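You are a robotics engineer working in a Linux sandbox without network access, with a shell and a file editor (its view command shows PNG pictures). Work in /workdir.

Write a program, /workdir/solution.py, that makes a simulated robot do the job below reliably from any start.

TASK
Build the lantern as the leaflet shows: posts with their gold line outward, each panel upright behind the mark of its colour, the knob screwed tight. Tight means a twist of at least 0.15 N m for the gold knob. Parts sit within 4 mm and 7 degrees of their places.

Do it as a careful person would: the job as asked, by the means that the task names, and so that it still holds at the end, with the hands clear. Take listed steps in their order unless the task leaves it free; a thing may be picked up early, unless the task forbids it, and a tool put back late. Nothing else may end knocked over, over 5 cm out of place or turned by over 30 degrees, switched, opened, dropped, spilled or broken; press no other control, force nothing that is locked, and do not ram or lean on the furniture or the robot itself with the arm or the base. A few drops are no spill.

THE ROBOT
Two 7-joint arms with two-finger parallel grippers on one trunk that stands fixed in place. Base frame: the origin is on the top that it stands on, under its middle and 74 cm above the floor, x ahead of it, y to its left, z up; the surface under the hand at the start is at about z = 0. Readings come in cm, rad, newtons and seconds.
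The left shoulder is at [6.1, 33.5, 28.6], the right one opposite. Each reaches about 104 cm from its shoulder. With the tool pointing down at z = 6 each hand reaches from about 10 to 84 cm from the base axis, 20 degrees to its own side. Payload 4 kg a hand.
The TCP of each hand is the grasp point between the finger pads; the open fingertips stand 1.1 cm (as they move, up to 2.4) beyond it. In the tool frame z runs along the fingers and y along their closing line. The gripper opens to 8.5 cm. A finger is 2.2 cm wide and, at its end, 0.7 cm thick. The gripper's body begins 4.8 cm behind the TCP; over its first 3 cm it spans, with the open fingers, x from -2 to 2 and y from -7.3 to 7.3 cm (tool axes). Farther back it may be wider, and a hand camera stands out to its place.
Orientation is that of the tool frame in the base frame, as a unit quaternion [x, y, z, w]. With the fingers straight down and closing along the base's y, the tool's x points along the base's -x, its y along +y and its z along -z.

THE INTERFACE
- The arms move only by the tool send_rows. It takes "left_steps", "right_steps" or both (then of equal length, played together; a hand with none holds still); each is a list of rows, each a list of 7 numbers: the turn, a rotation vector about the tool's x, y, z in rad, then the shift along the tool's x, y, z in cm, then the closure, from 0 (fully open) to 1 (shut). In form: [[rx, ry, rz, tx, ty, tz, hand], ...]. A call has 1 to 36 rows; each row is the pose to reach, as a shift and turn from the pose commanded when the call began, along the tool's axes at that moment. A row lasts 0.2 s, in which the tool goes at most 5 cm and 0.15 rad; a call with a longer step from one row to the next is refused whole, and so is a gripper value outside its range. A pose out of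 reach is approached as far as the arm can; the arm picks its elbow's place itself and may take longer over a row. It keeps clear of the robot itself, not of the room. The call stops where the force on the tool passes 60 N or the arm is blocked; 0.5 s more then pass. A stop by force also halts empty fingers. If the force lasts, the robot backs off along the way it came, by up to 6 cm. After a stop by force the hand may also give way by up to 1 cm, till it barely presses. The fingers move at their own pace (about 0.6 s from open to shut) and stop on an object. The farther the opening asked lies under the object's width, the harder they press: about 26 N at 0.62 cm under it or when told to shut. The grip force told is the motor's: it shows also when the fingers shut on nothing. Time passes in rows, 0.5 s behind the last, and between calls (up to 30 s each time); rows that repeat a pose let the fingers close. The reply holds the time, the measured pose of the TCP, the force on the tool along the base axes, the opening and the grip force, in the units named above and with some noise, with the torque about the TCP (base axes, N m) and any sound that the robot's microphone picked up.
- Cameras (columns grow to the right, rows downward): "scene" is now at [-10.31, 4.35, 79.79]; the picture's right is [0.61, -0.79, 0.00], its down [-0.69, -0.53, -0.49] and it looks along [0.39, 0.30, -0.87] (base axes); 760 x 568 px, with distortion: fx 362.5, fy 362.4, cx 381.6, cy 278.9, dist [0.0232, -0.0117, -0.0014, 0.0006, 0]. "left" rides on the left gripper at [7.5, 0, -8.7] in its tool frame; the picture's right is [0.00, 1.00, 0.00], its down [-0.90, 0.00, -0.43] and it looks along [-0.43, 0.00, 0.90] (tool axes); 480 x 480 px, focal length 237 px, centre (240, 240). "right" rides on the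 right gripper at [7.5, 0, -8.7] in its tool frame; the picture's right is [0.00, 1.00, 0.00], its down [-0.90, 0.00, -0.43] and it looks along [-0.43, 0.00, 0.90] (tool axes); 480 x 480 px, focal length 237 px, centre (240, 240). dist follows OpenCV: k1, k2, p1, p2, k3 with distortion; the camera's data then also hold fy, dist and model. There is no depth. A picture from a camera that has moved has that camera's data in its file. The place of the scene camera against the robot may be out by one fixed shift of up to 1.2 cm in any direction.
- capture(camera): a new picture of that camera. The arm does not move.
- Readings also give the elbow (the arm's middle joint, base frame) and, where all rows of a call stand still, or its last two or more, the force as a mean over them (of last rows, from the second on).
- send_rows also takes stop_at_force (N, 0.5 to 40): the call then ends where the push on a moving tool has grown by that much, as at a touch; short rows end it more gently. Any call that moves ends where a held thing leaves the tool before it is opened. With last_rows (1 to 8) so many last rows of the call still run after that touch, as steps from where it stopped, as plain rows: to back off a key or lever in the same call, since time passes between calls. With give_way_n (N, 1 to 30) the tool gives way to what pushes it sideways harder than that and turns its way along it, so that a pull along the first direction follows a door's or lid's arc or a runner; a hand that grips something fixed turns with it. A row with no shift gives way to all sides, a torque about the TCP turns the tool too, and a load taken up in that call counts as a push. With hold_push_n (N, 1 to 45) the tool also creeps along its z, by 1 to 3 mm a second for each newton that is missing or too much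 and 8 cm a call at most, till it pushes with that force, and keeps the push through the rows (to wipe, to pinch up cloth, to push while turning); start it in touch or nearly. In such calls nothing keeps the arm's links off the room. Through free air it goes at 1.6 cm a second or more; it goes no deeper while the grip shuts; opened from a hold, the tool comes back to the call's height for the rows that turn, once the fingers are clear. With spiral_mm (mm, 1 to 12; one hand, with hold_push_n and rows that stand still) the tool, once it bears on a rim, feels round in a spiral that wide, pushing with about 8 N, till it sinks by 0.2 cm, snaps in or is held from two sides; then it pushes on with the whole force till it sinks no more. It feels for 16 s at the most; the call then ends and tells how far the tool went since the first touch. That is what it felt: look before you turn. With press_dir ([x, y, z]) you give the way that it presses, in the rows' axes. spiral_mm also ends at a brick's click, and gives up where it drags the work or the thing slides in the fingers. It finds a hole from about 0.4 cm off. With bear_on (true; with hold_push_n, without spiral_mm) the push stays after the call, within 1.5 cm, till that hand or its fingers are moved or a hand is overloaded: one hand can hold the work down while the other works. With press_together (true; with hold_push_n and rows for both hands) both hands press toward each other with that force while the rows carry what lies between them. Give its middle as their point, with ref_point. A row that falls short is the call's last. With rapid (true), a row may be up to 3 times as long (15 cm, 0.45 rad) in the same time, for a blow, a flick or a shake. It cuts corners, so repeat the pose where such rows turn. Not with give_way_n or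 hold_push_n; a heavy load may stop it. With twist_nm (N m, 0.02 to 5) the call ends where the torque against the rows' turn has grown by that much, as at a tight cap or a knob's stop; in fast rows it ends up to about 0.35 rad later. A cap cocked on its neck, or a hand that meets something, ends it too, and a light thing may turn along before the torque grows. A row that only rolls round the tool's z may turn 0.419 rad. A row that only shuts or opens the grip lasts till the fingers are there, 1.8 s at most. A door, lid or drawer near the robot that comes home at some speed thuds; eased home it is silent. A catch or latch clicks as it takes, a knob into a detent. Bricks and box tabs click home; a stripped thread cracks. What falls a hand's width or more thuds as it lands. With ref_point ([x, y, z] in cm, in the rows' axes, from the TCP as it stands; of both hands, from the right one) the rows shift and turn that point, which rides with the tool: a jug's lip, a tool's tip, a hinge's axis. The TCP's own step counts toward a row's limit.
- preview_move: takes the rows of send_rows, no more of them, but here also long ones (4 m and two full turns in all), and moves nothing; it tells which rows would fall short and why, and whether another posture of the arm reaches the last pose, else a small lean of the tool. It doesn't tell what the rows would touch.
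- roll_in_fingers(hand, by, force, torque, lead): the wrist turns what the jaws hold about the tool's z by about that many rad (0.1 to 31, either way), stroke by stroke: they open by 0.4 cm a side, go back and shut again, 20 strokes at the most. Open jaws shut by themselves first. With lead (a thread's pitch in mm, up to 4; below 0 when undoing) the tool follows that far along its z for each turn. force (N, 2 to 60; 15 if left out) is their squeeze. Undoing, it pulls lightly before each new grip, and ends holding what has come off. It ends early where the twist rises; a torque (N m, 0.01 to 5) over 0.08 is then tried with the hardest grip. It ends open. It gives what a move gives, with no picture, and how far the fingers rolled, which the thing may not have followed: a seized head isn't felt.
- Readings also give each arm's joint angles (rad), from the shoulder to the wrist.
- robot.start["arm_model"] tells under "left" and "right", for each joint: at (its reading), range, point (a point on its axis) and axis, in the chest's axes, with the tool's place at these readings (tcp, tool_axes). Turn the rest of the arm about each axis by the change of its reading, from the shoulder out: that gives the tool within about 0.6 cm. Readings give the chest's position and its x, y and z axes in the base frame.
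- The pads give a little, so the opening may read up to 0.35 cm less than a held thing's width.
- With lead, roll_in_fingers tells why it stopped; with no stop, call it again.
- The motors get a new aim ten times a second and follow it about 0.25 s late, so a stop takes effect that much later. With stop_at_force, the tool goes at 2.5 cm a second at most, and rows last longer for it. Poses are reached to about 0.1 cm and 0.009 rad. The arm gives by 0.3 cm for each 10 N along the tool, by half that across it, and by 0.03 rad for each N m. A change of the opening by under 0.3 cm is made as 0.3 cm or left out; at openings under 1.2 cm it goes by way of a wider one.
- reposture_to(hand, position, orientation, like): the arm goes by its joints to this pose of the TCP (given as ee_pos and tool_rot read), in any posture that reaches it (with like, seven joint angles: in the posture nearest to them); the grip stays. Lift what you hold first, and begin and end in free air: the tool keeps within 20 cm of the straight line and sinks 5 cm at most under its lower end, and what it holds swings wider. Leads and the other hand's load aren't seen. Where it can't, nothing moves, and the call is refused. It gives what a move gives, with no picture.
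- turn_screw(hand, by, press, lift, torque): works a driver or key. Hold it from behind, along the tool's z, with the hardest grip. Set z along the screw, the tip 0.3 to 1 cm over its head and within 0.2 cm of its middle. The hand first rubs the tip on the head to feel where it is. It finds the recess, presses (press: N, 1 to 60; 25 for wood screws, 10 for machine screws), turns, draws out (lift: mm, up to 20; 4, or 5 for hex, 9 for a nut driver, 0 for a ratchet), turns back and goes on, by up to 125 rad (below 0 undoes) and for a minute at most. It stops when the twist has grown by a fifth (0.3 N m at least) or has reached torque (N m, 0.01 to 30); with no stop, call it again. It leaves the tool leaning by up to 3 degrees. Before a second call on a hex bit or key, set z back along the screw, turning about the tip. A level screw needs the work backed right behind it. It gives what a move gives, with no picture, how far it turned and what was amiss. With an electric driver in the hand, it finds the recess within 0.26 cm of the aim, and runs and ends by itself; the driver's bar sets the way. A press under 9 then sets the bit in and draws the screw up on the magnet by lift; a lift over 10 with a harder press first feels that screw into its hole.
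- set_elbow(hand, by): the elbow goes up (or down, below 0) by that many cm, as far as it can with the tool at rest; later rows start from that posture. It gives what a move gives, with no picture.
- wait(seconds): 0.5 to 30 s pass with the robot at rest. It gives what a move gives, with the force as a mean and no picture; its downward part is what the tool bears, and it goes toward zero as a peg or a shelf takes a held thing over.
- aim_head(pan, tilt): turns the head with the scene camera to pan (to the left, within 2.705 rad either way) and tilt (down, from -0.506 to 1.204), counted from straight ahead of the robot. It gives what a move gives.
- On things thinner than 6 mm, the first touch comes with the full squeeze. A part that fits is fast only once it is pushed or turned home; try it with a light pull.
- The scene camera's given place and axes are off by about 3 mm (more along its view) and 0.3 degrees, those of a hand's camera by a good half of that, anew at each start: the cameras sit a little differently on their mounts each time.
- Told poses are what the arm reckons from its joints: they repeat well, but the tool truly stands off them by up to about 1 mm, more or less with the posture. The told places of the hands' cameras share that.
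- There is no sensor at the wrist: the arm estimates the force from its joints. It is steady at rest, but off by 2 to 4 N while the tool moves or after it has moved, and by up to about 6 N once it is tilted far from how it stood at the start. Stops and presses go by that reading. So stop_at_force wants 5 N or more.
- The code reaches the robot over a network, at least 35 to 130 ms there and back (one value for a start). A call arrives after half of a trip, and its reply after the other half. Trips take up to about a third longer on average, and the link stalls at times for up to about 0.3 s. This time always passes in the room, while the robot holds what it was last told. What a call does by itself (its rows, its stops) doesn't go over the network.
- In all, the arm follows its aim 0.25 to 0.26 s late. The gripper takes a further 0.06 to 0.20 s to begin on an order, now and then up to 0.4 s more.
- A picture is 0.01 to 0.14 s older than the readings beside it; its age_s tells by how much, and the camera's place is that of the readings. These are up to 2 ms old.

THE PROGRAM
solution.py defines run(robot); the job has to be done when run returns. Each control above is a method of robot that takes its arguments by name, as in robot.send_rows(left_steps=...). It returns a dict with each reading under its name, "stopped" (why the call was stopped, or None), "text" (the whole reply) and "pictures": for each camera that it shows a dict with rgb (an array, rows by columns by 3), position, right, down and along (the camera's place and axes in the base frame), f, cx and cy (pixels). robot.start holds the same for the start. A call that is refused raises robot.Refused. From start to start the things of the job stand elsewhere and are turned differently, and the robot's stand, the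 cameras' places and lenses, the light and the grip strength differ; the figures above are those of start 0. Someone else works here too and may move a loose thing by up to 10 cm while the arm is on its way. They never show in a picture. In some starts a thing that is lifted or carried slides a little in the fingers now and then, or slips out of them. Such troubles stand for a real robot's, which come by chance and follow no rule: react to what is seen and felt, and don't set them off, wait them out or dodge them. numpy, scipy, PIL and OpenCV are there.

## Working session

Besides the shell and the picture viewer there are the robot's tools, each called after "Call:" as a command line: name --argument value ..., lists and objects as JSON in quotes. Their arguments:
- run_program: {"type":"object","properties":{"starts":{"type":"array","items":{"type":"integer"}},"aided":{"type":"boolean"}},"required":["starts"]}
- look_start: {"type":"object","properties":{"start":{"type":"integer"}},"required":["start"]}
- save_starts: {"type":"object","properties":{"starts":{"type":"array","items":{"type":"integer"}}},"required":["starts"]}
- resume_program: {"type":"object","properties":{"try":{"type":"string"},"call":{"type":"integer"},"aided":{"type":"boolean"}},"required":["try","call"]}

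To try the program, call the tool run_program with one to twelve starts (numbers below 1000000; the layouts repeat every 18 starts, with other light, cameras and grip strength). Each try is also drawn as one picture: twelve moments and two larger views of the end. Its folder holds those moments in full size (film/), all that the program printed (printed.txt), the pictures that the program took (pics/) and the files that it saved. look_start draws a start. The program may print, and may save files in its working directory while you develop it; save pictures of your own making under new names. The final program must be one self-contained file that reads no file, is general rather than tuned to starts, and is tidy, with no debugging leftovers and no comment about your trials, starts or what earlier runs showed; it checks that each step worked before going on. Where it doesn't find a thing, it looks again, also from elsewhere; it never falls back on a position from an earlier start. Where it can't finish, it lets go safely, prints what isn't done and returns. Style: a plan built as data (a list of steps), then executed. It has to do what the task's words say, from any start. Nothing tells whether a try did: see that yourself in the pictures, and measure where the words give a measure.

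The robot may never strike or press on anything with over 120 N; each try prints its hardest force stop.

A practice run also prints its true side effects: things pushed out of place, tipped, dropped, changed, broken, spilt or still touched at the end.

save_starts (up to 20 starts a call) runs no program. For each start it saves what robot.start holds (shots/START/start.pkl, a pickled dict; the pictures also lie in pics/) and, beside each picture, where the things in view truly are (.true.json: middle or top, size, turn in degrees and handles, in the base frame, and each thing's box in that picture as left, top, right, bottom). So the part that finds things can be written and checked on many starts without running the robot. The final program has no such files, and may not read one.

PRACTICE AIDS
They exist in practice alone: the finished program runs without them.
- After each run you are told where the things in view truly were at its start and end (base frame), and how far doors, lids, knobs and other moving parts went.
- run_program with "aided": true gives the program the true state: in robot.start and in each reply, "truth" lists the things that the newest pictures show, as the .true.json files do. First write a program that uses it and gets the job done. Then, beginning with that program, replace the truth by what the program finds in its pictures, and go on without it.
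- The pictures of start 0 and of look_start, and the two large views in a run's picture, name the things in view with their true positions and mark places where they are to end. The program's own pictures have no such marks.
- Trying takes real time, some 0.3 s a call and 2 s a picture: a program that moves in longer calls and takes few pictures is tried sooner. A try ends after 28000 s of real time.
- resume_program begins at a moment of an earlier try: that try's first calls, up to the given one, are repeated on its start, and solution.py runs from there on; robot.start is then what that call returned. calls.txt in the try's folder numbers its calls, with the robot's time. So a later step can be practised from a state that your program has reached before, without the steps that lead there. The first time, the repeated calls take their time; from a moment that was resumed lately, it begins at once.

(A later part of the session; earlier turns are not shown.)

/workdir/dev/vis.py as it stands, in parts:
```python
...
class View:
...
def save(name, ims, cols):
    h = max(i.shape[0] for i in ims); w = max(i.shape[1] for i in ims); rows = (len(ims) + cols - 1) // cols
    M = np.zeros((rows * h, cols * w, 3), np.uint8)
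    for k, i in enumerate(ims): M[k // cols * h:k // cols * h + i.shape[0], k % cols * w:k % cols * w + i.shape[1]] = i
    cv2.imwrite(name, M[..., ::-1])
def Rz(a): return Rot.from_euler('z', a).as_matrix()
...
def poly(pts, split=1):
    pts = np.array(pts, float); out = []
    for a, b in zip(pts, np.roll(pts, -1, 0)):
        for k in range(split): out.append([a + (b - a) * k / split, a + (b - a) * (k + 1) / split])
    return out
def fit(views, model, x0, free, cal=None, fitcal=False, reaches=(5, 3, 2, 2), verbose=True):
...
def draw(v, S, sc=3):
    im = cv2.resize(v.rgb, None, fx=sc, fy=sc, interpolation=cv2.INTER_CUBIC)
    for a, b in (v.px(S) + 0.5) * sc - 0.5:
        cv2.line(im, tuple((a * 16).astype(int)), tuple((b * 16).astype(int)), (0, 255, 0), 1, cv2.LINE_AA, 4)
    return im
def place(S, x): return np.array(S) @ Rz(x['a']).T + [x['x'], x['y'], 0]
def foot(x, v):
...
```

Call:
run_program --starts '[12,1,2,3,4,6]' --aided true

```text
start 12: the program ran to its end; ended at 344 s after 244 calls; force stops 0; side effects: none; picture: runs/007_start12/film.png
truly, at the start (base frame, cm): lantern foot middle [48.2, 48.4, 9.9], turned 132.0 degrees; lantern lamp middle [41.4, 62.0, 2.4], turned -155.0 degrees; lantern post middle [57.5, 84.8, 7.6], turned 151.0 degrees; red lantern panel middle [21.2, 48.7, 6.0], turned -128.0 degrees; lantern post middle [54.8, 79.9, 7.6], turned 151.0 degrees; lantern post middle [52.2, 75.1, 7.6], turned 151.0 degrees; red lantern panel middle [24.4, 46.3, 6.0], turned -128.0 degrees; lantern post middle [61.9, 82.4, 7.6], turned 151.0 degrees; cream lantern panel middle [19.3, 39.6, 6.0], turned -128.0 degrees; lantern post middle [59.2, 77.5, 7.6], turned 151.0 degrees; red lantern panel middle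 [27.6, 43.8, 6.0], turned -128.0 degrees; lantern post middle [56.6, 72.7, 7.6], turned 151.0 degrees; cream lantern panel middle [22.4, 37.2, 6.0], turned -128.0 degrees; lantern crown middle [66.1, 60.8, 1.4], turned -47.0 degrees; lantern roof middle [36.0, 29.6, 2.3], turned -120.0 degrees; gold knob middle [33.7, 55.1, 1.3], turned -138.0 degrees
truly, at the end (base frame, cm): lantern foot middle [48.2, 48.4, 9.9], turned 132.0 degrees; lantern lamp middle [41.4, 62.0, 2.4], turned -155.0 degrees; red lantern panel middle [21.2, 48.7, 6.0], turned -128.0 degrees; red lantern panel middle [24.4, 46.3, 6.0], turned -128.0 degrees; cream lantern panel middle [19.3, 39.6, 6.0], turned -128.0 degrees; red lantern panel middle [27.6, 43.8, 6.0], turned -128.0 degrees; lantern post middle [57.0, 72.5, 7.6], turned 153.0 degrees; cream lantern panel middle [22.4, 37.2, 6.0], turned -128.0 degrees; lantern crown middle [66.1, 60.8, 1.4], turned -47.0 degrees; lantern roof middle [32.9, 29.4, 2.3], turned -135.0 degrees; gold knob middle [33.7, 55.1, 1.3], turned -138.0 degrees; panel holder middle [22.0, 42.8, 1.1], turned -128.0 degrees; lantern carton middle [43.7, -4.8, 6.0], turned -132.0 degrees; lantern leaflet middle [71.3, 29.3, 13.3], turned -134.0 degrees
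.57)]
STOP t 186.7 p [36.04 29.55 28.  ] err [ 0.04 -0.05  0.  ] rerr [0.002 0.    0.003] F [0.1, 0.5, -0.4] T [-0.17, 0.09, -0.05] w 0.0 26.1 q [-1.124  0.276 -1.487  1.901  0.293  1.232 -0.604] ['heard: thud', 'stopped in row 8 (left hand): the held thing left the tool; the commanded pose is now the measured one']
roof 192.3 [([0.06, 0.08, 3.23], 0, -120.0, 3.0), 0.0, ([10.38, -1.34, 28.74], 0, -123.0, 0.0), 0.0, ([0.17, 0.14, 6.28], 0, -123.0, 0.0)]
STOP t 194.1 p [36.  29.6  7. ] err [0.  0.  1.5] rerr [0. 0. 0.] F [0.2, -0.1, 1.5] T [0.12, -0.09, -0.02] w 0.0 21.9 q [-0.525  0.618 -0.878  2.276  0.867  0.627 -1.157] ["stopped in row 4 (left hand): the force on the tool changed by as much as was asked; the commanded pose now lies on the row's line, as far along as the tool got"]
roof 216.6 [([0.05, 0.12, 3.24], 0, -123.0, 3.0), 3.0, ([0.02, 0.11, 3.21], 0, -123.0, 3.0), 3.0, ([0.07, 0.08, 3.31], 0, -123.0, 3.0)]
STOP t 236.5 p [30.24 27.72 29.73] err [ 4.14  1.22 -1.27] rerr [ 0.001 -0.008  0.003] F [0.7, -0.6, -0.2] T [0.14, 0.03, 0.17] w 0.0 25.8 q [-1.539  0.295 -2.019  1.984  0.279  1.293 -0.717] ['heard: thud', 'stopped in row 3 (left hand): the held thing left the tool; the commanded pose is now the measured one']
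roof 240.2 [([0.04, 0.15, 3.22], 0, -123.0, 3.0), 3.0, ([2.8, -1.58, 27.35], 2, -128.0, 0.0), 0.0, ([-2.97, -0.66, 6.27], 0, -128.0, 0.0)]
roof 265.2 [([0.03, 0.02, 3.34], 0, -128.0, 2.97), 2.97, ([0.02, 0.06, 3.28], 0, -128.0, 2.97), 2.97, ([0.05, 0.05, 3.33], 0, -128.0, 2.97)]
STOP t 267.4 p [32.92 29.7   5.62] err [-0.08  0.    0.12] rerr [ 0.    -0.     0.003] F [0.7, -0.5, 0.6] T [0.02, 0.17, 0.04] w 2.97 31.2 q [-0.449  0.579 -0.761  2.384  0.922  0.494 -1.225] ["stopped in row 5 (left hand): the force on the tool changed by as much as was asked; the commanded pose now lies on the row's line, as far along as the tool got"]
roof 289.9 [([0.01, 0.04, 3.33], 0, -128.0, 2.97), 2.97, ([0.06, 0.09, 3.3], 0, -128.0, 2.97), 2.97, ([-0.06, 0.09, 3.34], 0, -128.0, 2.97)]
roof 315.1 [([-0.11, 0.04, 3.29], 0, -134.0, 2.88), 2.88, ([-0.05, 0.07, 3.31], 0, -134.0, 2.88), 2.88, ([-0.03, 0.12, 3.29], 0, -134.0, 2.88)]
roof 340.1 [([-0.0, 0.11, 3.32], 0, -134.0, 2.88), 2.88, ([0.01, 0.09, 3.28], 0, -134.0, 2.88), 2.88, ([0.01, 0.11, 3.34], 0, -135.0, 2.88)]
end t 344.4 p [32.89 29.51  5.63] err [-0.01  0.01  0.13] rerr [-0.     0.002  0.001] F [1.3, -0.6, 0.1] T [0.05, 0.17, 0.09] w 6.47 0.0 q [-0.4    0.559 -0.7    2.384  0.866  0.464 -1.173] []

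start 1: the program ran to its end; ended at 338 s after 244 calls; force stops 0; side effects: none; picture: runs/007_start1/film.png
truly, at the start (base frame, cm): lantern foot middle [47.2, 51.0, 9.9], turned 131.0 degrees; lantern lamp middle [56.7, 39.3, 2.4], turned 118.0 degrees; lantern post middle [56.0, 83.3, 7.6], turned 126.0 degrees; red lantern panel middle [25.5, 51.9, 6.0], turned -140.0 degrees; lantern post middle [51.6, 80.0, 7.6], turned 126.0 degrees; cream lantern panel middle [19.0, 46.5, 6.0], turned -140.0 degrees; lantern post middle [47.1, 76.8, 7.6], turned 126.0 degrees; red lantern panel middle [28.0, 48.8, 6.0], turned -140.0 degrees; lantern post middle [58.9, 79.2, 7.6], turned 126.0 degrees; cream lantern panel middle [21.6, 43.4, 6.0], turned -140.0 degrees; lantern post middle [54.5, 76.0, 7.6], turned 126.0 degrees; red lantern panel middle [30.6, 45.8, 6.0], turned -140.0 degrees; lantern post middle [50.0, 72.8, 7.6], turned 126.0 degrees; cream lantern panel middle [24.2, 40.4, 6.0], turned -140.0 degrees; lantern crown middle [65.8, 62.8, 1.4], turned -154.0 degrees; lantern roof middle [37.8, 29.0, 2.3], turned -142.0 degrees
truly, at the end (base frame, cm): lantern foot middle [47.2, 51.0, 9.9], turned 131.0 degrees; lantern lamp middle [56.7, 39.3, 2.4], turned 118.0 degrees; red lantern panel middle [25.5, 51.9, 6.0], turned -140.0 degrees; cream lantern panel middle [19.0, 46.5, 6.0], turned -140.0 degrees; red lantern panel middle [28.0, 48.8, 6.0], turned -140.0 degrees; cream lantern panel middle [21.6, 43.4, 6.0], turned -140.0 degrees; red lantern panel middle [30.6, 45.8, 6.0], turned -140.0 degrees; cream lantern panel middle [24.2, 40.4, 6.0], turned -140.0 degrees; lantern crown middle [65.8, 62.8, 1.4],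 turned -154.0 degrees; lantern roof middle [37.8, 29.0, 2.3], turned -136.0 degrees; gold knob middle [36.1, 62.4, 1.3], turned 123.0 degrees; lantern carton middle [43.7, -4.8, 6.0], turned -132.0 degrees; panel holder middle [25.0, 46.0, 1.1], turned -140.0 degrees; lantern leaflet middle [74.8, 33.5, 13.3], turned -135.0 degrees
29, -0.07] w 0.0 24.5 q [-0.543  0.613 -0.922  2.204  0.792  0.7   -1.084] ['stopped in row 2 (left hand): the held thing left the tool; the commanded pose is now the measured one']
roof 236.5 [([-0.14, 0.1, 6.33], 0, -136.0, 0.0), 0.0, ([10.2, -1.39, 28.7], 0, -136.0, 0.0), 0.0, ([-0.06, 0.0, 6.27], 0, -136.0, 0.0)]
STOP t 238.2 p [37.73 29.    6.98] err [-0.07  0.    1.48] rerr [-0.     0.002  0.   ] F [-1.9, -0.5, -0.6] T [0.25, -0.24, -0.01] w 0.0 20.1 q [-0.492  0.635 -0.853  2.222  0.836  0.646 -1.121] ["stopped in row 4 (left hand): the force on the tool changed by as much as was asked; the commanded pose now lies on the row's line, as far along as the tool got"]
roof 260.6 [([-0.05, 0.0, 3.29], 0, -136.0, 2.84), 2.84, ([-0.03, 0.05, 3.26], 0, -136.0, 2.84), 2.84, ([-0.11, 0.01, 3.3], 0, -136.0, 2.84)]
roof 284.7 [([-0.06, 0.03, 3.36], 0, -136.0, 2.84), 2.84, ([-0.03, 0.01, 3.26], 0, -136.0, 2.84), 2.84, ([0.01, -0.04, 3.32], 0, -136.0, 2.84)]
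STOP t 287.1 p [37.77 28.99  5.64] err [ 0.07 -0.01  0.14] rerr [ 0.    -0.     0.001] F [-3.7, 0.7, 0.4] T [0.0, -0.55, 0.07] w 2.84 30.0 q [-0.478  0.677 -0.841  2.232  0.916  0.63  -1.194] ["stopped in row 5 (left hand): the force on the tool changed by as much as was asked; the commanded pose now lies on the row's line, as far along as the tool got"]
roof 309.4 [([0.02, -0.03, 3.23], 0, -136.0, 2.84), 2.84, ([0.05, -0.04, 3.24], 0, -136.0, 2.84), 2.84, ([0.04, -0.0, 3.69], 0, -136.0, 2.84)]
STOP t 311.4 p [37.72 29.    6.  ] err [0.02 0.   0.5 ] rerr [ 0.    -0.     0.001] F [-0.5, 0.1, 0.4] T [0.03, 0.03, 0.03] w 2.84 29.8 q [-0.468  0.654 -0.82   2.232  0.874  0.62  -1.152] ["stopped in row 5 (left hand): the force on the tool changed by as much as was asked; the commanded pose now lies on the row's line, as far along as the tool got"]
roof 333.6 [([-0.0, 0.02, 3.28], 0, -136.0, 2.84), 2.84, ([0.09, -0.04, 3.29], 0, -136.0, 2.84), 2.84, ([0.06, -0.0, 3.55], 0, -136.0, 2.84)]
STOP t 335.8 p [37.76 28.99  5.85] err [-0.04 -0.01  0.35] rerr [-0.     0.002  0.001] F [-1.4, -0.5, 2.0] T [0.26, -0.16, 0.02] w 2.84 30.4 q [-0.463  0.658 -0.815  2.231  0.876  0.616 -1.152] ["stopped in row 5 (left hand): the force on the tool changed by as much as was asked; the commanded pose now lies on the row's line, as far along as the tool got"]
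end t 337.5 p [37.77 28.99  5.85] err [0.01 0.   0.  ] rerr [0. 0. 0.] F [-1.1, -0.5, 1.4] T [0.28, -0.17, 0.02] w 6.48 0.0 q [-0.463  0.658 -0.815  2.229  0.876  0.616 -1.152] []

start 2: the program ran to its end; ended at 339 s after 244 calls; force stops 0; side effects: none; picture: runs/007_start2/film.png
truly, at the start (base frame, cm): lantern foot middle [54.1, 48.0, 9.9], turned 44.0 degrees; lantern lamp middle [40.2, 50.8, 2.4], turned -42.0 degrees; lantern post middle [53.3, 82.7, 7.6], turned 139.0 degrees; red lantern panel middle [23.9, 47.3, 6.0], turned -126.0 degrees; lantern post middle [49.7, 78.5, 7.6], turned 139.0 degrees; cream lantern panel middle [19.0, 40.5, 6.0], turned -126.0 degrees; lantern post middle [46.0, 74.4, 7.6], turned 139.0 degrees; red lantern panel middle [27.2, 44.9, 6.0], turned -126.0 degrees; lantern post middle [57.1, 79.4, 7.6], turned 139.0 degrees; cream lantern panel middle [22.2, 38.1, 6.0], turned -126.0 degrees; lantern post middle [53.4, 75.2, 7.6], turned 139.0 degrees; red lantern panel middle [30.4, 42.6, 6.0], turned -126.0 degrees; lantern post middle [49.8, 71.1, 7.6], turned 139.0 degrees; cream lantern panel middle [25.5, 35.8, 6.0], turned -126.0 degrees; lantern crown middle [65.2, 67.3, 1.4], turned -122.0 degrees; lantern roof middle [41.9, 30.8, 2.3], turned 134.0 degrees
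truly, at the end (base frame, cm): lantern foot middle [54.1, 48.0, 9.9], turned 44.0 degrees; lantern lamp middle [40.2, 50.8, 2.4], turned -42.0 degrees; red lantern panel middle [23.9, 47.3, 6.0], turned -126.0 degrees; cream lantern panel middle [19.0, 40.5, 6.0], turned -126.0 degrees; red lantern panel middle [27.2, 44.9, 6.0], turned -126.0 degrees; lantern post middle [57.0, 79.4, 7.6], turned 139.0 degrees; cream lantern panel middle [22.2, 38.1, 6.0], turned -126.0 degrees; lantern post middle [53.4, 75.2, 7.6], turned 139.0 degrees; red lantern panel middle [30.4, 42.6, 6.0], turned -126.0 degrees; lantern post middle [49.8, 71.1, 7.6], turned 139.0 degrees; cream lantern panel middle [25.5, 35.8, 6.0], turned -126.0 degrees; lantern crown middle [65.2, 67.3, 1.4], turned -122.0 degrees; lantern roof middle [42.0, 30.8, 2.3], turned 134.0 degrees; gold knob middle [35.3, 56.2, 1.3], turned -121.0 degrees; panel holder middle [24.9, 41.4, 1.1], turned -126.0 degrees; lantern carton middle [43.7, -4.8, 6.0], turned -132.0 degrees
ll t 7.6 p [40.02 54.97 31.94] err [ 0.02 -0.03 -0.06] rerr [-0.002 -0.002  0.003] F [-1.5, 0.4, 1.1] T [0.05, -0.28, 0.13] w 8.51 0.1 q [-1.4    0.543 -1.342  1.522  0.527  1.494 -0.093] []
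row t 9.4 p [29.97 61.99 32.03] err [-0.03 -0.01  0.03] rerr [-0.001  0.002 -0.001] F [-0.9, 0.0, 0.4] T [-0.13, -0.2, 0.21] w 8.51 0.0 q [-1.778  0.433 -1.309  1.602  0.421  1.436 -0.208] []
post 28.4 [([-0.03, -0.02, 4.99], 0, 139.0, 1.57), 1.57, ([8.77, 10.63, 23.37], 0, 139.0, 1.57), 1.57, ([0.01, -0.06, 4.87], 0, 139.0, 1.57)]
post 50.7 [([0.08, 0.02, 5.01], 0, 139.0, 1.57), 1.57, ([8.83, 10.59, 23.41], 0, 139.0, 1.57), 1.57, ([0.0, 0.02, 4.97], 0, 139.0, 1.57)]
post 72.9 [([0.1, -0.01, 4.9], 0, 139.0, 1.57), 1.57, ([8.83, 10.62, 23.4], 0, 139.0, 1.57), 1.57, ([0.09, 0.01, 4.95], 0, 139.0, 1.57)]
post 95.0 [([0.02, -0.04, 5.04], 0, 139.0, 1.57), 1.57, ([8.82, 10.62, 23.44], 0, 139.0, 1.57), 1.57, ([-0.05, 0.01, 5.02], 0, 139.0, 1.57)]
post 117.6 [([-0.04, -0.01, 5.05], 0, 139.0, 1.57), 1.57, ([8.81, 10.6, 23.42], 0, 139.0, 1.57), 1.57, ([0.03, -0.07, 5.01], 0, 139.0, 1.57)]
post 140.0 [([0.0, -0.06, 4.93], 0, 139.0, 1.57), 1.57, ([8.87, 10.59, 23.39], 0, 139.0, 1.57), 1.57, ([-0.0, -0.03, 4.93], 0, 139.0, 1.57)]
post 162.5 [([0.0, 0.04, 5.04], 0, 139.0, 1.57), 1.57, ([8.8, 10.65, 23.41], 0, 139.0, 1.57), 1.57, ([-0.04, -0.02, 4.98], 0, 139.0, 1.57)]
roof 189.4 [([0.02, 0.02, 3.31], 0, 134.0, 3.0), 3.0, ([0.01, 0.01, 3.27], 0, 134.0, 3.0), 3.0, ([0.02, -0.02, 3.28], 0, 134.0, 3.0)]
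roof 213.6 [([0.06, -0.02, 3.3], 0, 134.0, 3.0), 3.0, ([0.03, 0.03, 3.31], 0, 134.0, 3.0), 3.0, ([0.02, -0.06, 3.33], 0, 134.0, 3.0)]
roof 238.0 [([-0.04, -0.01, 3.33], 0, 134.0, 3.0), 3.0, ([0.08, -0.02, 3.28], 0, 134.0, 3.0), 3.0, ([0.04, -0.02, 3.28], 0, 134.0, 3.0)]
roof 262.3 [([0.04, 0.02, 3.36], 0, 134.0, 3.0), 3.0, ([-0.01, -0.01, 3.31], 0, 134.0, 3.0), 3.0, ([0.06, -0.04, 3.29], 0, 134.0, 3.0)]
roof 286.5 [([-0.02, -0.01, 3.27], 0, 134.0, 3.0), 3.0, ([0.05, 0.03, 3.3], 0, 134.0, 3.0), 3.0, ([0.03, -0.04, 3.25], 0, 134.0, 3.0)]
roof 310.7 [([0.03, 0.02, 3.3], 0, 134.0, 3.0), 3.0, ([0.04, -0.04, 3.28], 0, 134.0, 3.0), 3.0, ([0.04, -0.0, 3.28], 0, 134.0, 3.0)]
roof 335.3 [([0.0, 0.0, 3.23], 0, 134.0, 3.0), 3.0, ([0.02, 0.02, 3.31], 0, 134.0, 3.0), 3.0, ([0.09, -0.03, 3.29], 0, 134.0, 3.0)]
end t 339.3 p [42.   30.76  5.46] err [ 0.   -0.04 -0.04] rerr [ 0.    -0.    -0.002] F [-0.4, -0.5, 0.5] T [0.12, -0.16, 0.14] w 6.52 0.0 q [-0.536  0.75  -0.869  2.105  0.908  0.721 -1.082] []

start 3: the program ran to its end; ended at 342 s after 244 calls; force stops 0; side effects: none; picture: runs/007_start3/film.png
truly, at the start (base frame, cm): lantern foot middle [52.1, 47.7, 9.9], turned 53.0 degrees; lantern lamp middle [58.9, 62.2, 2.4], turned 121.0 degrees; lantern post middle [57.7, 83.1, 7.6], turned 132.0 degrees; red lantern panel middle [25.3, 55.4, 6.0], turned -130.0 degrees; lantern post middle [53.6, 79.4, 7.6], turned 132.0 degrees; cream lantern panel middle [19.9, 48.9, 6.0], turned -130.0 degrees; lantern post middle [49.5, 75.7, 7.6], turned 132.0 degrees; red lantern panel middle [28.4, 52.8, 6.0], turned -130.0 degrees; lantern post middle [61.0, 79.4, 7.6], turned 132.0 degrees; cream lantern panel middle [23.0, 46.4, 6.0], turned -130.0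 degrees; lantern post middle [57.0, 75.7, 7.6], turned 132.0 degrees; red lantern panel middle [31.4, 50.2, 6.0], turned -130.0 degrees; lantern post middle [52.9, 72.0, 7.6], turned 132.0 degrees; cream lantern panel middle [26.0, 43.8, 6.0], turned -130.0 degrees; lantern crown middle [71.6, 71.4, 1.4], turned -126.0 degrees; lantern roof middle [29.4, 28.9, 2.3], turned -133.0 degrees
truly, at the end (base frame, cm): lantern foot middle [52.1, 47.7, 9.9], turned 53.0 degrees; lantern post middle [57.6, 83.1, 7.6], turned 132.0 degrees; red lantern panel middle [25.3, 55.4, 6.0], turned -130.0 degrees; lantern post middle [53.5, 79.5, 7.6], turned 132.0 degrees; cream lantern panel middle [19.9, 48.9, 6.0], turned -130.0 degrees; lantern post middle [49.3, 75.8, 7.6], turned 132.0 degrees; lantern post middle [60.9, 79.4, 7.6], turned 131.0 degrees; cream lantern panel middle [23.0, 46.4, 6.0], turned -130.0 degrees; lantern post middle [56.8, 75.7, 7.6], turned 132.0 degrees; lantern post middle [52.6, 72.1, 7.6], turned 131.0 degrees; cream lantern panel middle [26.0, 43.8, 6.0], turned -130.0 degrees; lantern roof middle [29.3, 28.8, 2.3], turned -134.0 degrees; panel holder middle [25.8, 49.4, 1.1], turned -130.0 degrees; lantern carton middle [43.7, -4.8, 6.0], turned -132.0 degrees; lantern leaflet middle [69.3, 26.4, 13.3], turned -132.0 degrees
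], 0, -133.0, 2.89)]
STOP t 192.0 p [29.41 28.9   5.58] err [0.01 0.   0.08] rerr [ 0.    -0.004  0.003] F [-0.8, 0.4, 2.0] T [0.03, -0.06, 0.02] w 2.89 43.4 q [-2.529 -0.482 -2.442  2.494 -0.876  0.398  0.717] ["stopped in row 5 (left hand): the force on the tool changed by as much as was asked; the commanded pose now lies on the row's line, as far along as the tool got"]
roof 214.2 [([-0.02, 0.01, 3.3], 0, -133.0, 2.89), 2.89, ([0.03, -0.02, 3.3], 0, -133.0, 2.89), 2.89, ([-0.03, -0.0, 3.27], 0, -133.0, 2.89)]
roof 239.0 [([-0.01, -0.02, 3.29], 0, -133.0, 2.89), 2.89, ([-0.07, -0.04, 3.34], 0, -134.0, 2.89), 2.89, ([-0.05, -0.01, 3.35], 0, -134.0, 2.89)]
STOP t 241.4 p [29.49 28.9   5.62] err [-0.01  0.    0.12] rerr [-0.     0.004  0.003] F [-0.3, -0.5, 2.1] T [0.04, -0.02, 0.14] w 2.89 43.9 q [-2.525 -0.485 -2.431  2.487 -0.862  0.414  0.71 ] ["stopped in row 5 (left hand): the force on the tool changed by as much as was asked; the commanded pose now lies on the row's line, as far along as the tool got"]
roof 263.6 [([0.0, -0.06, 3.28], 0, -134.0, 2.89), 2.89, ([-0.02, 0.03, 3.29], 0, -134.0, 2.89), 2.89, ([-0.02, 0.01, 3.32], 0, -134.0, 2.89)]
STOP t 265.8 p [29.45 28.83  5.57] err [ 0.05 -0.07  0.07] rerr [-0.002  0.002 -0.002] F [1.1, -0.5, -0.4] T [0.12, 0.28, 0.1] w 2.89 43.9 q [-2.508 -0.492 -2.41   2.491 -0.894  0.419  0.745] ["stopped in row 5 (left hand): the force on the tool changed by as much as was asked; the commanded pose now lies on the row's line, as far along as the tool got"]
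roof 288.4 [([0.02, -0.0, 3.28], 0, -134.0, 2.89), 2.89, ([-0.04, -0.05, 3.24], 0, -134.0, 2.89), 2.89, ([-0.08, -0.03, 3.3], 0, -134.0, 2.89)]
roof 313.3 [([0.04, 0.03, 3.32], 0, -134.0, 2.89), 2.89, ([0.1, -0.02, 3.35], 0, -134.0, 2.89), 2.89, ([-0.02, 0.04, 3.32], 0, -134.0, 2.89)]
STOP t 315.5 p [29.28 28.81  5.61] err [-0.02  0.01  0.11] rerr [0.002 0.    0.   ] F [-1.4, -1.0, 1.5] T [0.18, -0.17, 0.14] w 2.89 43.2 q [-2.532 -0.476 -2.456  2.496 -0.857  0.393  0.696] ["stopped in row 5 (left hand): the force on the tool changed by as much as was asked; the commanded pose now lies on the row's line, as far along as the tool got"]
roof 337.8 [([-0.03, -0.04, 3.28], 0, -134.0, 2.89), 2.89, ([0.03, 0.02, 3.26], 0, -134.0, 2.89), 2.89, ([-0.02, 0.02, 3.21], 0, -134.0, 2.89)]
end t 341.7 p [29.38 28.78  5.56] err [ 0.08 -0.02  0.06] rerr [0.002 0.    0.001] F [0.2, 0.0, 1.3] T [-0.07, 0.11, 0.08] w 6.48 0.1 q [-2.539 -0.478 -2.464  2.494 -0.853  0.389  0.689] []

start 4: the program ran to its end; ended at 333 s after 244 calls; force stops 0; side effects: none; picture: runs/007_start4/film.png
truly, at the start (base frame, cm): lantern foot middle [52.7, 44.1, 9.9], turned -147.0 degrees; lantern lamp middle [38.8, 52.9, 2.4], turned -73.0 degrees; lantern post middle [54.7, 78.0, 7.6], turned 126.0 degrees; red lantern panel middle [25.0, 49.6, 6.0], turned -141.0 degrees; lantern post middle [50.2, 74.8, 7.6], turned 126.0 degrees; cream lantern panel middle [18.5, 44.3, 6.0], turned -141.0 degrees; lantern post middle [45.8, 71.5, 7.6], turned 126.0 degrees; red lantern panel middle [27.5, 46.5, 6.0], turned -141.0 degrees; lantern post middle [57.6, 74.0, 7.6], turned 126.0 degrees; cream lantern panel middle [21.0, 41.2, 6.0], turned -141.0 degrees; lantern post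 middle [53.2, 70.7, 7.6], turned 126.0 degrees; red lantern panel middle [30.0, 43.4, 6.0], turned -141.0 degrees; lantern post middle [48.8, 67.5, 7.6], turned 126.0 degrees; cream lantern panel middle [23.5, 38.1, 6.0], turned -141.0 degrees; lantern crown middle [67.5, 64.7, 1.4], turned -142.0 degrees; lantern roof middle [35.9, 27.8, 2.3], turned -141.0 degrees
truly, at the end (base frame, cm): lantern foot middle [52.7, 44.1, 9.9], turned -147.0 degrees; lantern lamp middle [38.8, 52.9, 2.4], turned -73.0 degrees; red lantern panel middle [25.0, 49.6, 6.0], turned -141.0 degrees; cream lantern panel middle [18.5, 44.3, 6.0], turned -141.0 degrees; red lantern panel middle [27.5, 46.5, 6.0], turned -141.0 degrees; cream lantern panel middle [21.0, 41.2, 6.0], turned -141.0 degrees; red lantern panel middle [30.0, 43.4, 6.0], turned -141.0 degrees; cream lantern panel middle [23.5, 38.1, 6.0], turned -141.0 degrees; lantern crown middle [67.5, 64.7, 1.4], turned -142.0 degrees; lantern roof middle [36.0, 27.3, 2.3], turned -138.0 degrees; gold knob middle [39.6, 62.8, 1.3], turned 136.0 degrees; panel holder middle [24.4, 43.7, 1.1], turned -141.0 degrees; lantern carton middle [43.7, -4.8, 6.0], turned -132.0 degrees; lantern leaflet middle [69.5, 24.5, 13.3], turned -135.0 degrees
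on the row's line, as far along as the tool got"]
roof 208.6 [([0.03, 0.05, 3.26], 0, -140.0, 2.92), 2.92, ([0.04, 0.02, 3.3], 0, -140.0, 2.92), 2.92, ([0.01, 0.07, 3.33], 0, -140.0, 2.92)]
roof 232.7 [([0.03, 0.06, 3.26], 0, -140.0, 2.88), 2.88, ([0.05, 0.02, 3.3], 0, -140.0, 2.88), 2.88, ([0.07, 0.05, 3.3], 0, -140.0, 2.88)]
STOP t 234.9 p [35.84 27.6   5.61] err [-0.06  0.    0.11] rerr [ 0.002  0.004 -0.002] F [0.3, -0.4, 1.3] T [0.14, 0.07, 0.06] w 2.88 22.7 q [-0.401  0.635 -0.794  2.283  0.894  0.576 -1.232] ["stopped in row 5 (left hand): the force on the tool changed by as much as was asked; the commanded pose now lies on the row's line, as far along as the tool got"]
roof 257.0 [([0.0, 0.09, 3.3], 0, -139.0, 2.88), 2.88, ([-0.03, -0.01, 3.33], 0, -139.0, 2.88), 2.88, ([0.04, 0.05, 3.35], 0, -139.0, 2.88)]
STOP t 259.2 p [35.94 27.58  5.61] err [ 0.04 -0.02  0.11] rerr [ 0.002  0.004 -0.002] F [-0.9, -0.4, -0.1] T [0.05, -0.15, 0.21] w 2.88 23.1 q [-0.398  0.635 -0.791  2.279  0.887  0.576 -1.225] ["stopped in row 5 (left hand): the force on the tool changed by as much as was asked; the commanded pose now lies on the row's line, as far along as the tool got"]
roof 281.3 [([0.06, 0.0, 3.29], 0, -139.0, 2.88), 2.88, ([-0.0, 0.09, 3.23], 0, -139.0, 2.88), 2.88, ([0.07, 0.05, 3.21], 0, -139.0, 2.88)]
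roof 305.3 [([-0.01, 0.04, 3.33], 0, -139.0, 2.88), 2.88, ([0.01, 0.07, 3.32], 0, -139.0, 2.88), 2.88, ([0.04, 0.04, 3.3], 0, -139.0, 2.88)]
STOP t 307.5 p [36.   27.45  5.6 ] err [ 0.   -0.05  0.1 ] rerr [ 0.002  0.002 -0.002] F [0.1, 0.1, 0.1] T [0.19, 0.09, 0.25] w 2.88 22.9 q [-0.415  0.651 -0.826  2.278  0.922  0.597 -1.267] ["stopped in row 5 (left hand): the force on the tool changed by as much as was asked; the commanded pose now lies on the row's line, as far along as the tool got"]
roof 329.4 [([0.01, 0.05, 3.3], 0, -138.0, 2.88), 2.88, ([-0.01, 0.01, 3.25], 0, -138.0, 2.88), 2.88, ([-0.04, 0.03, 3.28], 0, -138.0, 2.88)]
STOP t 331.6 p [35.97 27.35  5.56] err [-0.03 -0.05  0.06] rerr [ 0.002  0.004 -0.002] F [0.3, -0.4, 0.2] T [0.03, 0.1, 0.09] w 2.88 22.7 q [-0.408  0.649 -0.817  2.278  0.913  0.592 -1.26 ] ["stopped in row 5 (left hand): the force on the tool changed by as much as was asked; the commanded pose now lies on the row's line, as far along as the tool got"]
end t 333.3 p [35.98 27.35  5.56] err [0.01 0.   0.  ] rerr [0. 0. 0.] F [0.0, 0.0, -0.2] T [0.03, 0.04, 0.07] w 6.52 0.0 q [-0.408  0.649 -0.817  2.278  0.913  0.592 -1.26 ] []

start 6: the program ran to its end; ended at 336 s after 244 calls; force stops 0; side effects: none; picture: runs/007_start6/film.png
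truly, at the start (base frame, cm): lantern foot middle [53.4, 48.0, 9.9], turned 1.0 degrees; lantern lamp middle [37.7, 60.4, 2.4], turned -148.0 degrees; lantern post middle [58.9, 84.7, 7.6], turned 122.0 degrees; red lantern panel middle [24.7, 48.7, 6.0], turned -142.0 degrees; lantern post middle [54.2, 81.8, 7.6], turned 122.0 degrees; cream lantern panel middle [18.0, 43.5, 6.0], turned -142.0 degrees; lantern post middle [49.6, 78.8, 7.6], turned 122.0 degrees; red lantern panel middle [27.1, 45.5, 6.0], turned -142.0 degrees; lantern post middle [61.6, 80.5, 7.6], turned 122.0 degrees; cream lantern panel middle [20.5, 40.4, 6.0], turned -142.0 degrees; lantern post middle [56.9, 77.5, 7.6], turned 122.0 degrees; red lantern panel middle [29.6, 42.3, 6.0], turned -142.0 degrees; lantern post middle [52.2, 74.6, 7.6], turned 122.0 degrees; cream lantern panel middle [22.9, 37.2, 6.0], turned -142.0 degrees; lantern crown middle [76.4, 64.5, 1.4], turned -131.0 degrees; lantern roof middle [37.7, 22.1, 2.3], turned 43.0 degrees
truly, at the end (base frame, cm): lantern foot middle [53.4, 48.0, 9.9], turned 1.0 degrees; lantern lamp middle [37.7, 60.4, 2.4], turned -148.0 degrees; red lantern panel middle [24.7, 48.7, 6.0], turned -142.0 degrees; cream lantern panel middle [18.0, 43.5, 6.0], turned -142.0 degrees; red lantern panel middle [27.1, 45.5, 6.0], turned -142.0 degrees; cream lantern panel middle [20.5, 40.4, 6.0], turned -142.0 degrees; red lantern panel middle [29.6, 42.3, 6.0], turned -142.0 degrees; cream lantern panel middle [22.9, 37.2, 6.0], turned -142.0 degrees; lantern crown middle [76.4, 64.5, 1.4], turned -131.0 degrees; lantern roof middle [37.6, 22.4, 2.3], turned 44.0 degrees; gold knob middle [31.4, 55.8, 1.3], turned -163.0 degrees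; lantern carton middle [43.7, -4.8, 6.0], turned -132.0 degrees; panel holder middle [23.9, 42.8, 1.1], turned -142.0 degrees; lantern leaflet middle [75.6, 32.8, 13.3], turned -141.0 degrees
.24, 23.39], 0, 122.0, 1.56), 1.56, ([0.02, -0.07, 4.92], 0, 122.0, 1.56)]
post 94.5 [([0.02, -0.05, 4.93], 0, 122.0, 1.56), 1.56, ([10.13, -2.21, 23.37], 0, 122.0, 1.56), 1.56, ([0.02, -0.01, 4.93], 0, 122.0, 1.56)]
post 116.5 [([0.06, -0.05, 5.02], 0, 122.0, 1.56), 1.56, ([10.02, -2.21, 23.41], 0, 122.0, 1.56), 1.56, ([0.06, -0.08, 5.03], 0, 122.0, 1.56)]
post 138.9 [([-0.1, -0.05, 4.9], 0, 122.0, 1.56), 1.56, ([10.05, -2.25, 23.42], 0, 121.0, 1.56), 1.56, ([-0.04, -0.07, 5.0], 0, 122.0, 1.56)]
post 161.0 [([-0.02, -0.07, 4.89], 0, 122.0, 1.56), 1.56, ([10.08, -2.3, 23.41], 0, 121.0, 1.56), 1.56, ([0.03, -0.03, 4.93], 0, 122.0, 1.56)]
roof 188.2 [([0.04, 0.02, 3.3], 0, 43.0, 2.88), 2.88, ([-0.01, -0.02, 3.29], 0, 43.0, 2.88), 2.88, ([-0.05, -0.0, 3.28], 0, 43.0, 2.88)]
roof 211.9 [([0.04, -0.04, 3.3], 0, 43.0, 2.88), 2.88, ([0.03, 0.02, 3.29], 0, 43.0, 2.88), 2.88, ([0.03, -0.04, 3.28], 0, 43.0, 2.88)]
roof 235.5 [([0.01, -0.03, 3.31], 0, 43.0, 2.88), 2.88, ([-0.01, 0.01, 3.31], 0, 43.0, 2.88), 2.88, ([-0.08, -0.04, 3.3], 0, 43.0, 2.88)]
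STOP t 237.7 p [37.8  22.09  5.64] err [ 0.   -0.01  0.14] rerr [-0.002 -0.    -0.002] F [-1.6, 1.8, 0.9] T [-0.23, -0.09, -0.02] w 2.84 22.1 q [-0.26   0.693 -0.831  2.183  0.888  0.651 -1.354] ["stopped in row 5 (left hand): the force on the tool changed by as much as was asked; the commanded pose now lies on the row's line, as far along as the tool got"]
roof 259.6 [([-0.04, -0.04, 3.3], 0, 43.0, 2.84), 2.84, ([-0.03, -0.01, 3.31], 0, 43.0, 2.84), 2.84, ([0.02, 0.0, 3.29], 0, 43.0, 2.84)]
roof 283.7 [([0.02, 0.01, 3.27], 0, 43.0, 2.84), 2.84, ([-0.02, -0.08, 3.34], 0, 43.0, 2.84), 2.84, ([0.05, -0.02, 3.27], 0, 43.0, 2.84)]
roof 307.8 [([0.06, 0.01, 3.31], 0, 44.0, 2.84), 2.84, ([0.02, -0.0, 3.31], 0, 43.0, 2.84), 2.84, ([0.04, -0.1, 3.27], 0, 43.0, 2.84)]
roof 331.7 [([0.02, -0.05, 3.3], 0, 44.0, 2.84), 2.84, ([-0.01, 0.02, 3.32], 0, 44.0, 2.84), 2.84, ([0.07, -0.02, 3.28], 0, 44.0, 2.84)]
STOP t 333.9 p [37.56 22.34  5.6 ] err [-0.04  0.04  0.1 ] rerr [-0.     0.004 -0.002] F [-3.9, 2.1, -0.5] T [-0.21, -0.58, -0.02] w 2.84 22.1 q [-0.255  0.682 -0.812  2.19   0.871  0.637 -1.335] ["stopped in row 5 (left hand): the force on the tool changed by as much as was asked; the commanded pose now lies on the row's line, as far along as the tool got"]
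end t 335.6 p [37.56 22.34  5.6 ] err [0. 0. 0.] rerr [0. 0. 0.] F [-3.8, 2.3, -0.7] T [-0.18, -0.59, -0.02] w 6.51 0.1 q [-0.255  0.682 -0.812  2.19   0.871  0.637 -1.335] []
```

```bash
cd /workdir; ls runs
```

```text
002_start1
003_start0
004_start0
005_start12
006_start12
007_start1
007_start12
007_start2
007_start3
007_start4
007_start6
```

```bash
cd /workdir; head -3 runs/007_start12/printed.txt | cut -c1-220; for s in 12 1; do echo == $s; grep -E "^(post|roof)|left the tool" runs/007_start$s/printed.txt | sed -E 's/err .* q \[[^]]*\]//' | cut -c1-175; done; for s in 3 4 6; do grep -c "left the tool" runs/007_start$s/printed.txt; done
```

```text
row t 2.4 p [39.97 54.98 32.03] err [-0.03 -0.02  0.03] rerr [ 0.    -0.002 -0.   ] F [0.7, -0.1, -0.4] T [0.08, 0.05, 0.04] w 8.51 0.0 q [-0.251  0.236  0.421  1.56  -0.098  1.365 -2.461] []
jump [-0.578  0.234  0.     1.547 -0.     1.361 -2.064] t 4.4 p [40.04 55.01 31.98] err [ 0.04  0.01 -0.02] rerr [ 0.001  0.004 -0.003] F [1.2, -0.4, 0.2] T [0.13, 0.28, -0.03] w 8.51 0.0 q [-0.557  0.236  0.024  1.546 -
pure roll t 7.3 p [40.02 55.04 32.  ] err [0.02 0.04 0.  ] rerr [ 0.    -0.    -0.002] F [0.3, -0.3, 0.0] T [0.02, 0.07, -0.08] w 8.51 0.1 q [-1.398  0.543 -1.342  1.518  0.527  1.497 -0.089] []
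== 12
post 28.9 [([0.0, 0.01, 5.0], 0, 151.0, 1.57), 1.57, ([7.51, 12.3, 23.37], 0, 151.0, 1.57), 1.57, ([-0.03, 0.14, 4.77], 0, 151.0, 1.57)]
post 51.7 [([-0.02, -0.0, 4.96], 0, 151.0, 1.57), 1.57, ([7.51, 12.3, 23.39], 0, 152.0, 1.57), 1.57, ([-0.06, 0.06, 4.92], 0, 151.0, 1.57)]
post 74.2 [([0.04, 0.05, 4.95], 0, 151.0, 1.57), 1.57, ([7.52, 12.16, 23.42], 0, 152.0, 1.57), 1.57, ([-0.06, 0.04, 4.87], 0, 151.0, 1.57)]
post 96.7 [([0.02, 0.08, 5.0], 0, 151.0, 1.57), 1.57, ([7.54, 12.36, 23.37], 0, 152.0, 1.57), 1.57, ([0.01, 0.13, 4.97], 0, 151.0, 1.57)]
post 119.6 [([-0.06, 0.08, 5.03], 0, 151.0, 1.57), 1.57, ([7.43, 12.26, 23.39], 0, 152.0, 1.57), 1.57, ([-0.06, 0.12, 5.04], 0, 151.0, 1.57)]
post 142.5 [([0.05, 0.03, 4.89], 0, 151.0, 1.57), 1.57, ([7.65, 12.26, 23.36], 0, 152.0, 1.57), 1.57, ([0.02, 0.08, 4.83], 0, 151.0, 1.57)]
post 165.0 [([-0.02, 0.1, 4.96], 0, 151.0, 1.57), 1.57, ([7.57, 12.43, 23.37], 0, 153.0, 1.57), 1.57, ([-0.05, 0.12, 4.94], 0, 151.0, 1.57)]
STOP t 186.7 p [36.04 29.55 28.  ]  ['heard: thud', 'stopped in row 8 (left hand): the held thing left the tool; the commanded pose is now the measured one']
roof 192.3 [([0.06, 0.08, 3.23], 0, -120.0, 3.0), 0.0, ([10.38, -1.34, 28.74], 0, -123.0, 0.0), 0.0, ([0.17, 0.14, 6.28], 0, -123.0, 0.0)]
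roof 216.6 [([0.05, 0.12, 3.24], 0, -123.0, 3.0), 3.0, ([0.02, 0.11, 3.21], 0, -123.0, 3.0), 3.0, ([0.07, 0.08, 3.31], 0, -123.0, 3.0)]
STOP t 236.5 p [30.24 27.72 29.73]  ['heard: thud', 'stopped in row 3 (left hand): the held thing left the tool; the commanded pose is now the measured one']
roof 240.2 [([0.04, 0.15, 3.22], 0, -123.0, 3.0), 3.0, ([2.8, -1.58, 27.35], 2, -128.0, 0.0), 0.0, ([-2.97, -0.66, 6.27], 0, -128.0, 0.0)]
roof 265.2 [([0.03, 0.02, 3.34], 0, -128.0, 2.97), 2.97, ([0.02, 0.06, 3.28], 0, -128.0, 2.97), 2.97, ([0.05, 0.05, 3.33], 0, -128.0, 2.97)]
roof 289.9 [([0.01, 0.04, 3.33], 0, -128.0, 2.97), 2.97, ([0.06, 0.09, 3.3], 0, -128.0, 2.97), 2.97, ([-0.06, 0.09, 3.34], 0, -128.0, 2.97)]
roof 315.1 [([-0.11, 0.04, 3.29], 0, -134.0, 2.88), 2.88, ([-0.05, 0.07, 3.31], 0, -134.0, 2.88), 2.88, ([-0.03, 0.12, 3.29], 0, -134.0, 2.88)]
roof 340.1 [([-0.0, 0.11, 3.32], 0, -134.0, 2.88), 2.88, ([0.01, 0.09, 3.28], 0, -134.0, 2.88), 2.88, ([0.01, 0.11, 3.34], 0, -135.0, 2.88)]
== 1
post 28.4 [([-0.07, 0.01, 5.01], 0, 126.0, 1.55), 1.55, ([9.89, -1.52, 23.31], 0, 126.0, 1.55), 1.55, ([0.02, 0.01, 4.96], 0, 126.0, 1.55)]
post 50.5 [([-0.0, 0.05, 4.98], 0, 126.0, 1.55), 1.55, ([9.9, -1.52, 23.35], 0, 126.0, 1.55), 1.55, ([-0.02, -0.05, 4.88], 0, 126.0, 1.55)]
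post 72.7 [([0.07, 0.01, 5.03], 0, 126.0, 1.55), 1.55, ([9.92, -1.51, 23.37], 0, 126.0, 1.55), 1.55, ([0.03, -0.0, 5.0], 0, 126.0, 1.55)]
post 94.7 [([0.02, 0.04, 4.98], 0, 126.0, 1.55), 1.55, ([9.91, -1.48, 23.34], 0, 126.0, 1.55), 1.55, ([0.03, -0.0, 4.98], 0, 126.0, 1.55)]
post 117.0 [([-0.01, -0.01, 4.81], 0, 126.0, 1.55), 1.55, ([9.86, -1.53, 23.45], 0, 126.0, 1.55), 1.55, ([-0.01, 0.01, 4.82], 0, 126.0, 1.55)]
post 138.9 [([-0.13, 0.04, 4.92], 0, 126.0, 1.55), 1.55, ([9.86, -1.48, 23.42], 0, 126.0, 1.55), 1.55, ([-0.02, 0.02, 4.94], 0, 126.0, 1.55)]
post 161.0 [([-0.02, 0.06, 4.93], 0, 126.0, 1.55), 1.55, ([9.88, -1.57, 23.37], 0, 126.0, 1.55), 1.55, ([-0.07, 0.02, 4.95], 0, 126.0, 1.55)]
roof 187.6 [([0.03, -0.04, 3.31], 0, -142.0, 2.93), 2.93, ([0.0, 0.06, 3.3], 0, -142.0, 2.93), 2.93, ([0.03, 0.02, 3.24], 0, -142.0, 2.93)]
roof 212.0 [([-0.01, 0.07, 3.3], 0, -142.0, 2.93), 2.93, ([-0.0, 0.03, 3.31], 0, -142.0, 2.93), 2.93, ([0.03, 0.04, 3.3], 0, -142.0, 2.93)]
STOP t 228.7 p [37.81 29.02  8.63]  ['stopped in row 2 (left hand): the held thing left the tool; the commanded pose is now the measured one']
roof 236.5 [([-0.14, 0.1, 6.33], 0, -136.0, 0.0), 0.0, ([10.2, -1.39, 28.7], 0, -136.0, 0.0), 0.0, ([-0.06, 0.0, 6.27], 0, -136.0, 0.0)]
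roof 260.6 [([-0.05, 0.0, 3.29], 0, -136.0, 2.84), 2.84, ([-0.03, 0.05, 3.26], 0, -136.0, 2.84), 2.84, ([-0.11, 0.01, 3.3], 0, -136.0, 2.84)]
roof 284.7 [([-0.06, 0.03, 3.36], 0, -136.0, 2.84), 2.84, ([-0.03, 0.01, 3.26], 0, -136.0, 2.84), 2.84, ([0.01, -0.04, 3.32], 0, -136.0, 2.84)]
roof 309.4 [([0.02, -0.03, 3.23], 0, -136.0, 2.84), 2.84, ([0.05, -0.04, 3.24], 0, -136.0, 2.84), 2.84, ([0.04, -0.0, 3.69], 0, -136.0, 2.84)]
roof 333.6 [([-0.0, 0.02, 3.28], 0, -136.0, 2.84), 2.84, ([0.09, -0.04, 3.29], 0, -136.0, 2.84), 2.84, ([0.06, -0.0, 3.55], 0, -136.0, 2.84)]
0
0
0
```

```bash
cd /workdir/dev; cat >> vis.py <<'E'
import json
def load(run, n, cam='left'):
    import glob
    d = glob.glob(f'/workdir/runs/{run}*')[0]
    pic = json.load(open(f'{d}/pics/{n:03d}_{cam}.json')); pic['rgb'] = cv2.imread(f'{d}/pics/{n:03d}_{cam}.png')[..., ::-1].copy()
    return View(pic)
def foot2(x, v):
    S, vis = foot(x, v); vis[:12] = False
    return S, vis
FOOT = dict(z=2.0, R=9.2, hr=7.2, hw=.6, hw2=.6, mr=7.24, mw=.45, ml=1.85)
def ngon(r, z, n, a0=0, split=1): return poly([Rz(a0 + k * 2 * np.pi / n) @ [r, 0, z] for k in range(n)], split)
def crown(x, v):
    S = ngon(x['R'], x['z'], 6, split=2)
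    for k in range(6):
        R = Rz(k * np.pi / 3); r, w, z = x['hr'], x['hw'], x['z']
        S += poly([R @ p for p in ([r - w, -w, z], [r + w, -w, z], [r + w, w, z], [r - w, w, z])])
    S += ngon(x['br'], x['bz'], 6) + ngon(x['cr'], x['bz'], 6)
    return place(S, x), np.ones(len(S), bool)
def block(x, v):
    l, w, z = x['l'], x['w'], x['z']
    S = poly([[l, w, z], [-l, w, z], [-l, -w, z], [l, -w, z]], 4)
    return place(S, x), np.ones(len(S), bool)
def roof(x, v):
    S = ngon(x['R'], x['z'], 6, split=2) + ngon(x['br'], x['bz'], 12) + ngon(x['cr'], x['bz'], 6)
    return place(S, x), np.ones(len(S), bool)
E
cat > t3.py <<'E'
from vis import *
import warnings; warnings.simplefilter('ignore')
rad=np.radians
V=[load('004',n) for n in (2,4,7,9,12,14,41,43,46)]
x=dict(FOOT,x=24.72,y=40.32,a=0.513)
x,cal=fit(V,foot2,x,['x','y','a','hr','hw','hw2','mr','mw','ml'],fitcal=True)
pickle.dump(cal,open('cal0.pkl','wb'))
W=[load('006',n) for n in (4,7,9,12)]
x=dict(FOOT,x=48.2,y=48.4,a=rad(132))
x,cal12=fit(W,foot2,x,['x','y','a','hr','hw','hw2','mr','mw','ml'],fitcal=True)
pickle.dump(cal12,open('cal12.pkl','wb'))
ims=[]
V=[load('003',n) for n in (19,21,25,27)]+[load('004',n) for n in (25,)]
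x=dict(x=25.6,y=69.9,a=rad(143),z=0.8,R=9,hr=7.2,hw=.45,br=2.0,bz=2.8,cr=.45)
x,_=fit(V,crown,x,list(x),cal,reaches=(3,2,2))
ims.append(draw(V[1],crown(x,0)[0],3)[0:720,360:1140])
V=[load('004',n) for n in (18,20,23,25,28)]
x=dict(x=4.0-0.3,y=65.5,a=rad(165),z=2.2,l=4.5,w=7.5)
x,_=fit(V,block,x,list(x),cal,reaches=(6,4,3,2,2))
ims.append(draw(V[0],block(x,0)[0],3)[0:720,360:1140])
V=[load('004',n) for n in (41,43,46,49)]
x=dict(x=28.6,y=12.2,a=rad(1),z=0.3,R=10,br=1.5,bz=4.6,cr=.4)
x,_=fit(V,roof,x,list(x),cal,reaches=(4,3,2,2))
ims.append(draw(V[1],roof(x,0)[0],3)[100:820,500:1280])
V=[load('006',n) for n in (43,47,51,62)]
x=dict(x=22.0,y=42.8,a=rad(-128),z=2.2,l=8.3,w=5.5)
x,_=fit(V,block,x,list(x),cal12,reaches=(8,6,4,3,2,2))
ims.append(draw(V[2],block(x,0)[0],5)[400:1120+300,700:1480][300:])
save('a.png',ims,2)
E
python3 t3.py
```

```text
{'x': 24.721, 'y': 40.326, 'a': 0.513, 'hr': 7.179, 'hw': 0.591, 'hw2': 0.592, 'mr': 7.216, 'mw': 0.44, 'ml': 1.838} cal [0.053 0.083 0.136] [ 2.447 -2.042 -0.769] mad 0.12553106903120106 338
{'x': 48.185, 'y': 48.492, 'a': 2.306, 'hr': 7.124, 'hw': 0.601, 'hw2': 0.606, 'mr': 7.163, 'mw': 0.423, 'ml': 1.808} cal [ 0.093 -0.096 -0.108] [-2.966  3.168  0.716] mad 0.08634071215045121 198
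{'x': 25.61, 'y': 69.919, 'a': 2.502, 'z': 0.742, 'R': 9.019, 'hr': 7.211, 'hw': 0.419, 'br': 1.716, 'bz': 2.796, 'cr': 0.439} cal [0.053 0.083 0.136] [ 2.447 -2.042 -0.769] mad 0.24012555076260436 156
{'x': 3.715, 'y': 65.54, 'a': 2.883, 'z': 2.462, 'l': 4.742, 'w': 7.905} cal [0.053 0.083 0.136] [ 2.447 -2.042 -0.769] mad 0.09928460605913761 69
{'x': 28.608, 'y': 12.233, 'a': 0.013, 'z': 0.823, 'R': 9.987, 'br': 1.473, 'bz': 4.73, 'cr': 0.404} cal [0.053 0.083 0.136] [ 2.447 -2.042 -0.769] mad 0.21249623627126688 115
{'x': 21.752, 'y': 42.75, 'a': -2.228, 'z': 1.458, 'l': 8.597, 'w': 5.925} cal [ 0.093 -0.096 -0.108] [-2.966  3.168  0.716] mad 0.18718176334744885 40
```

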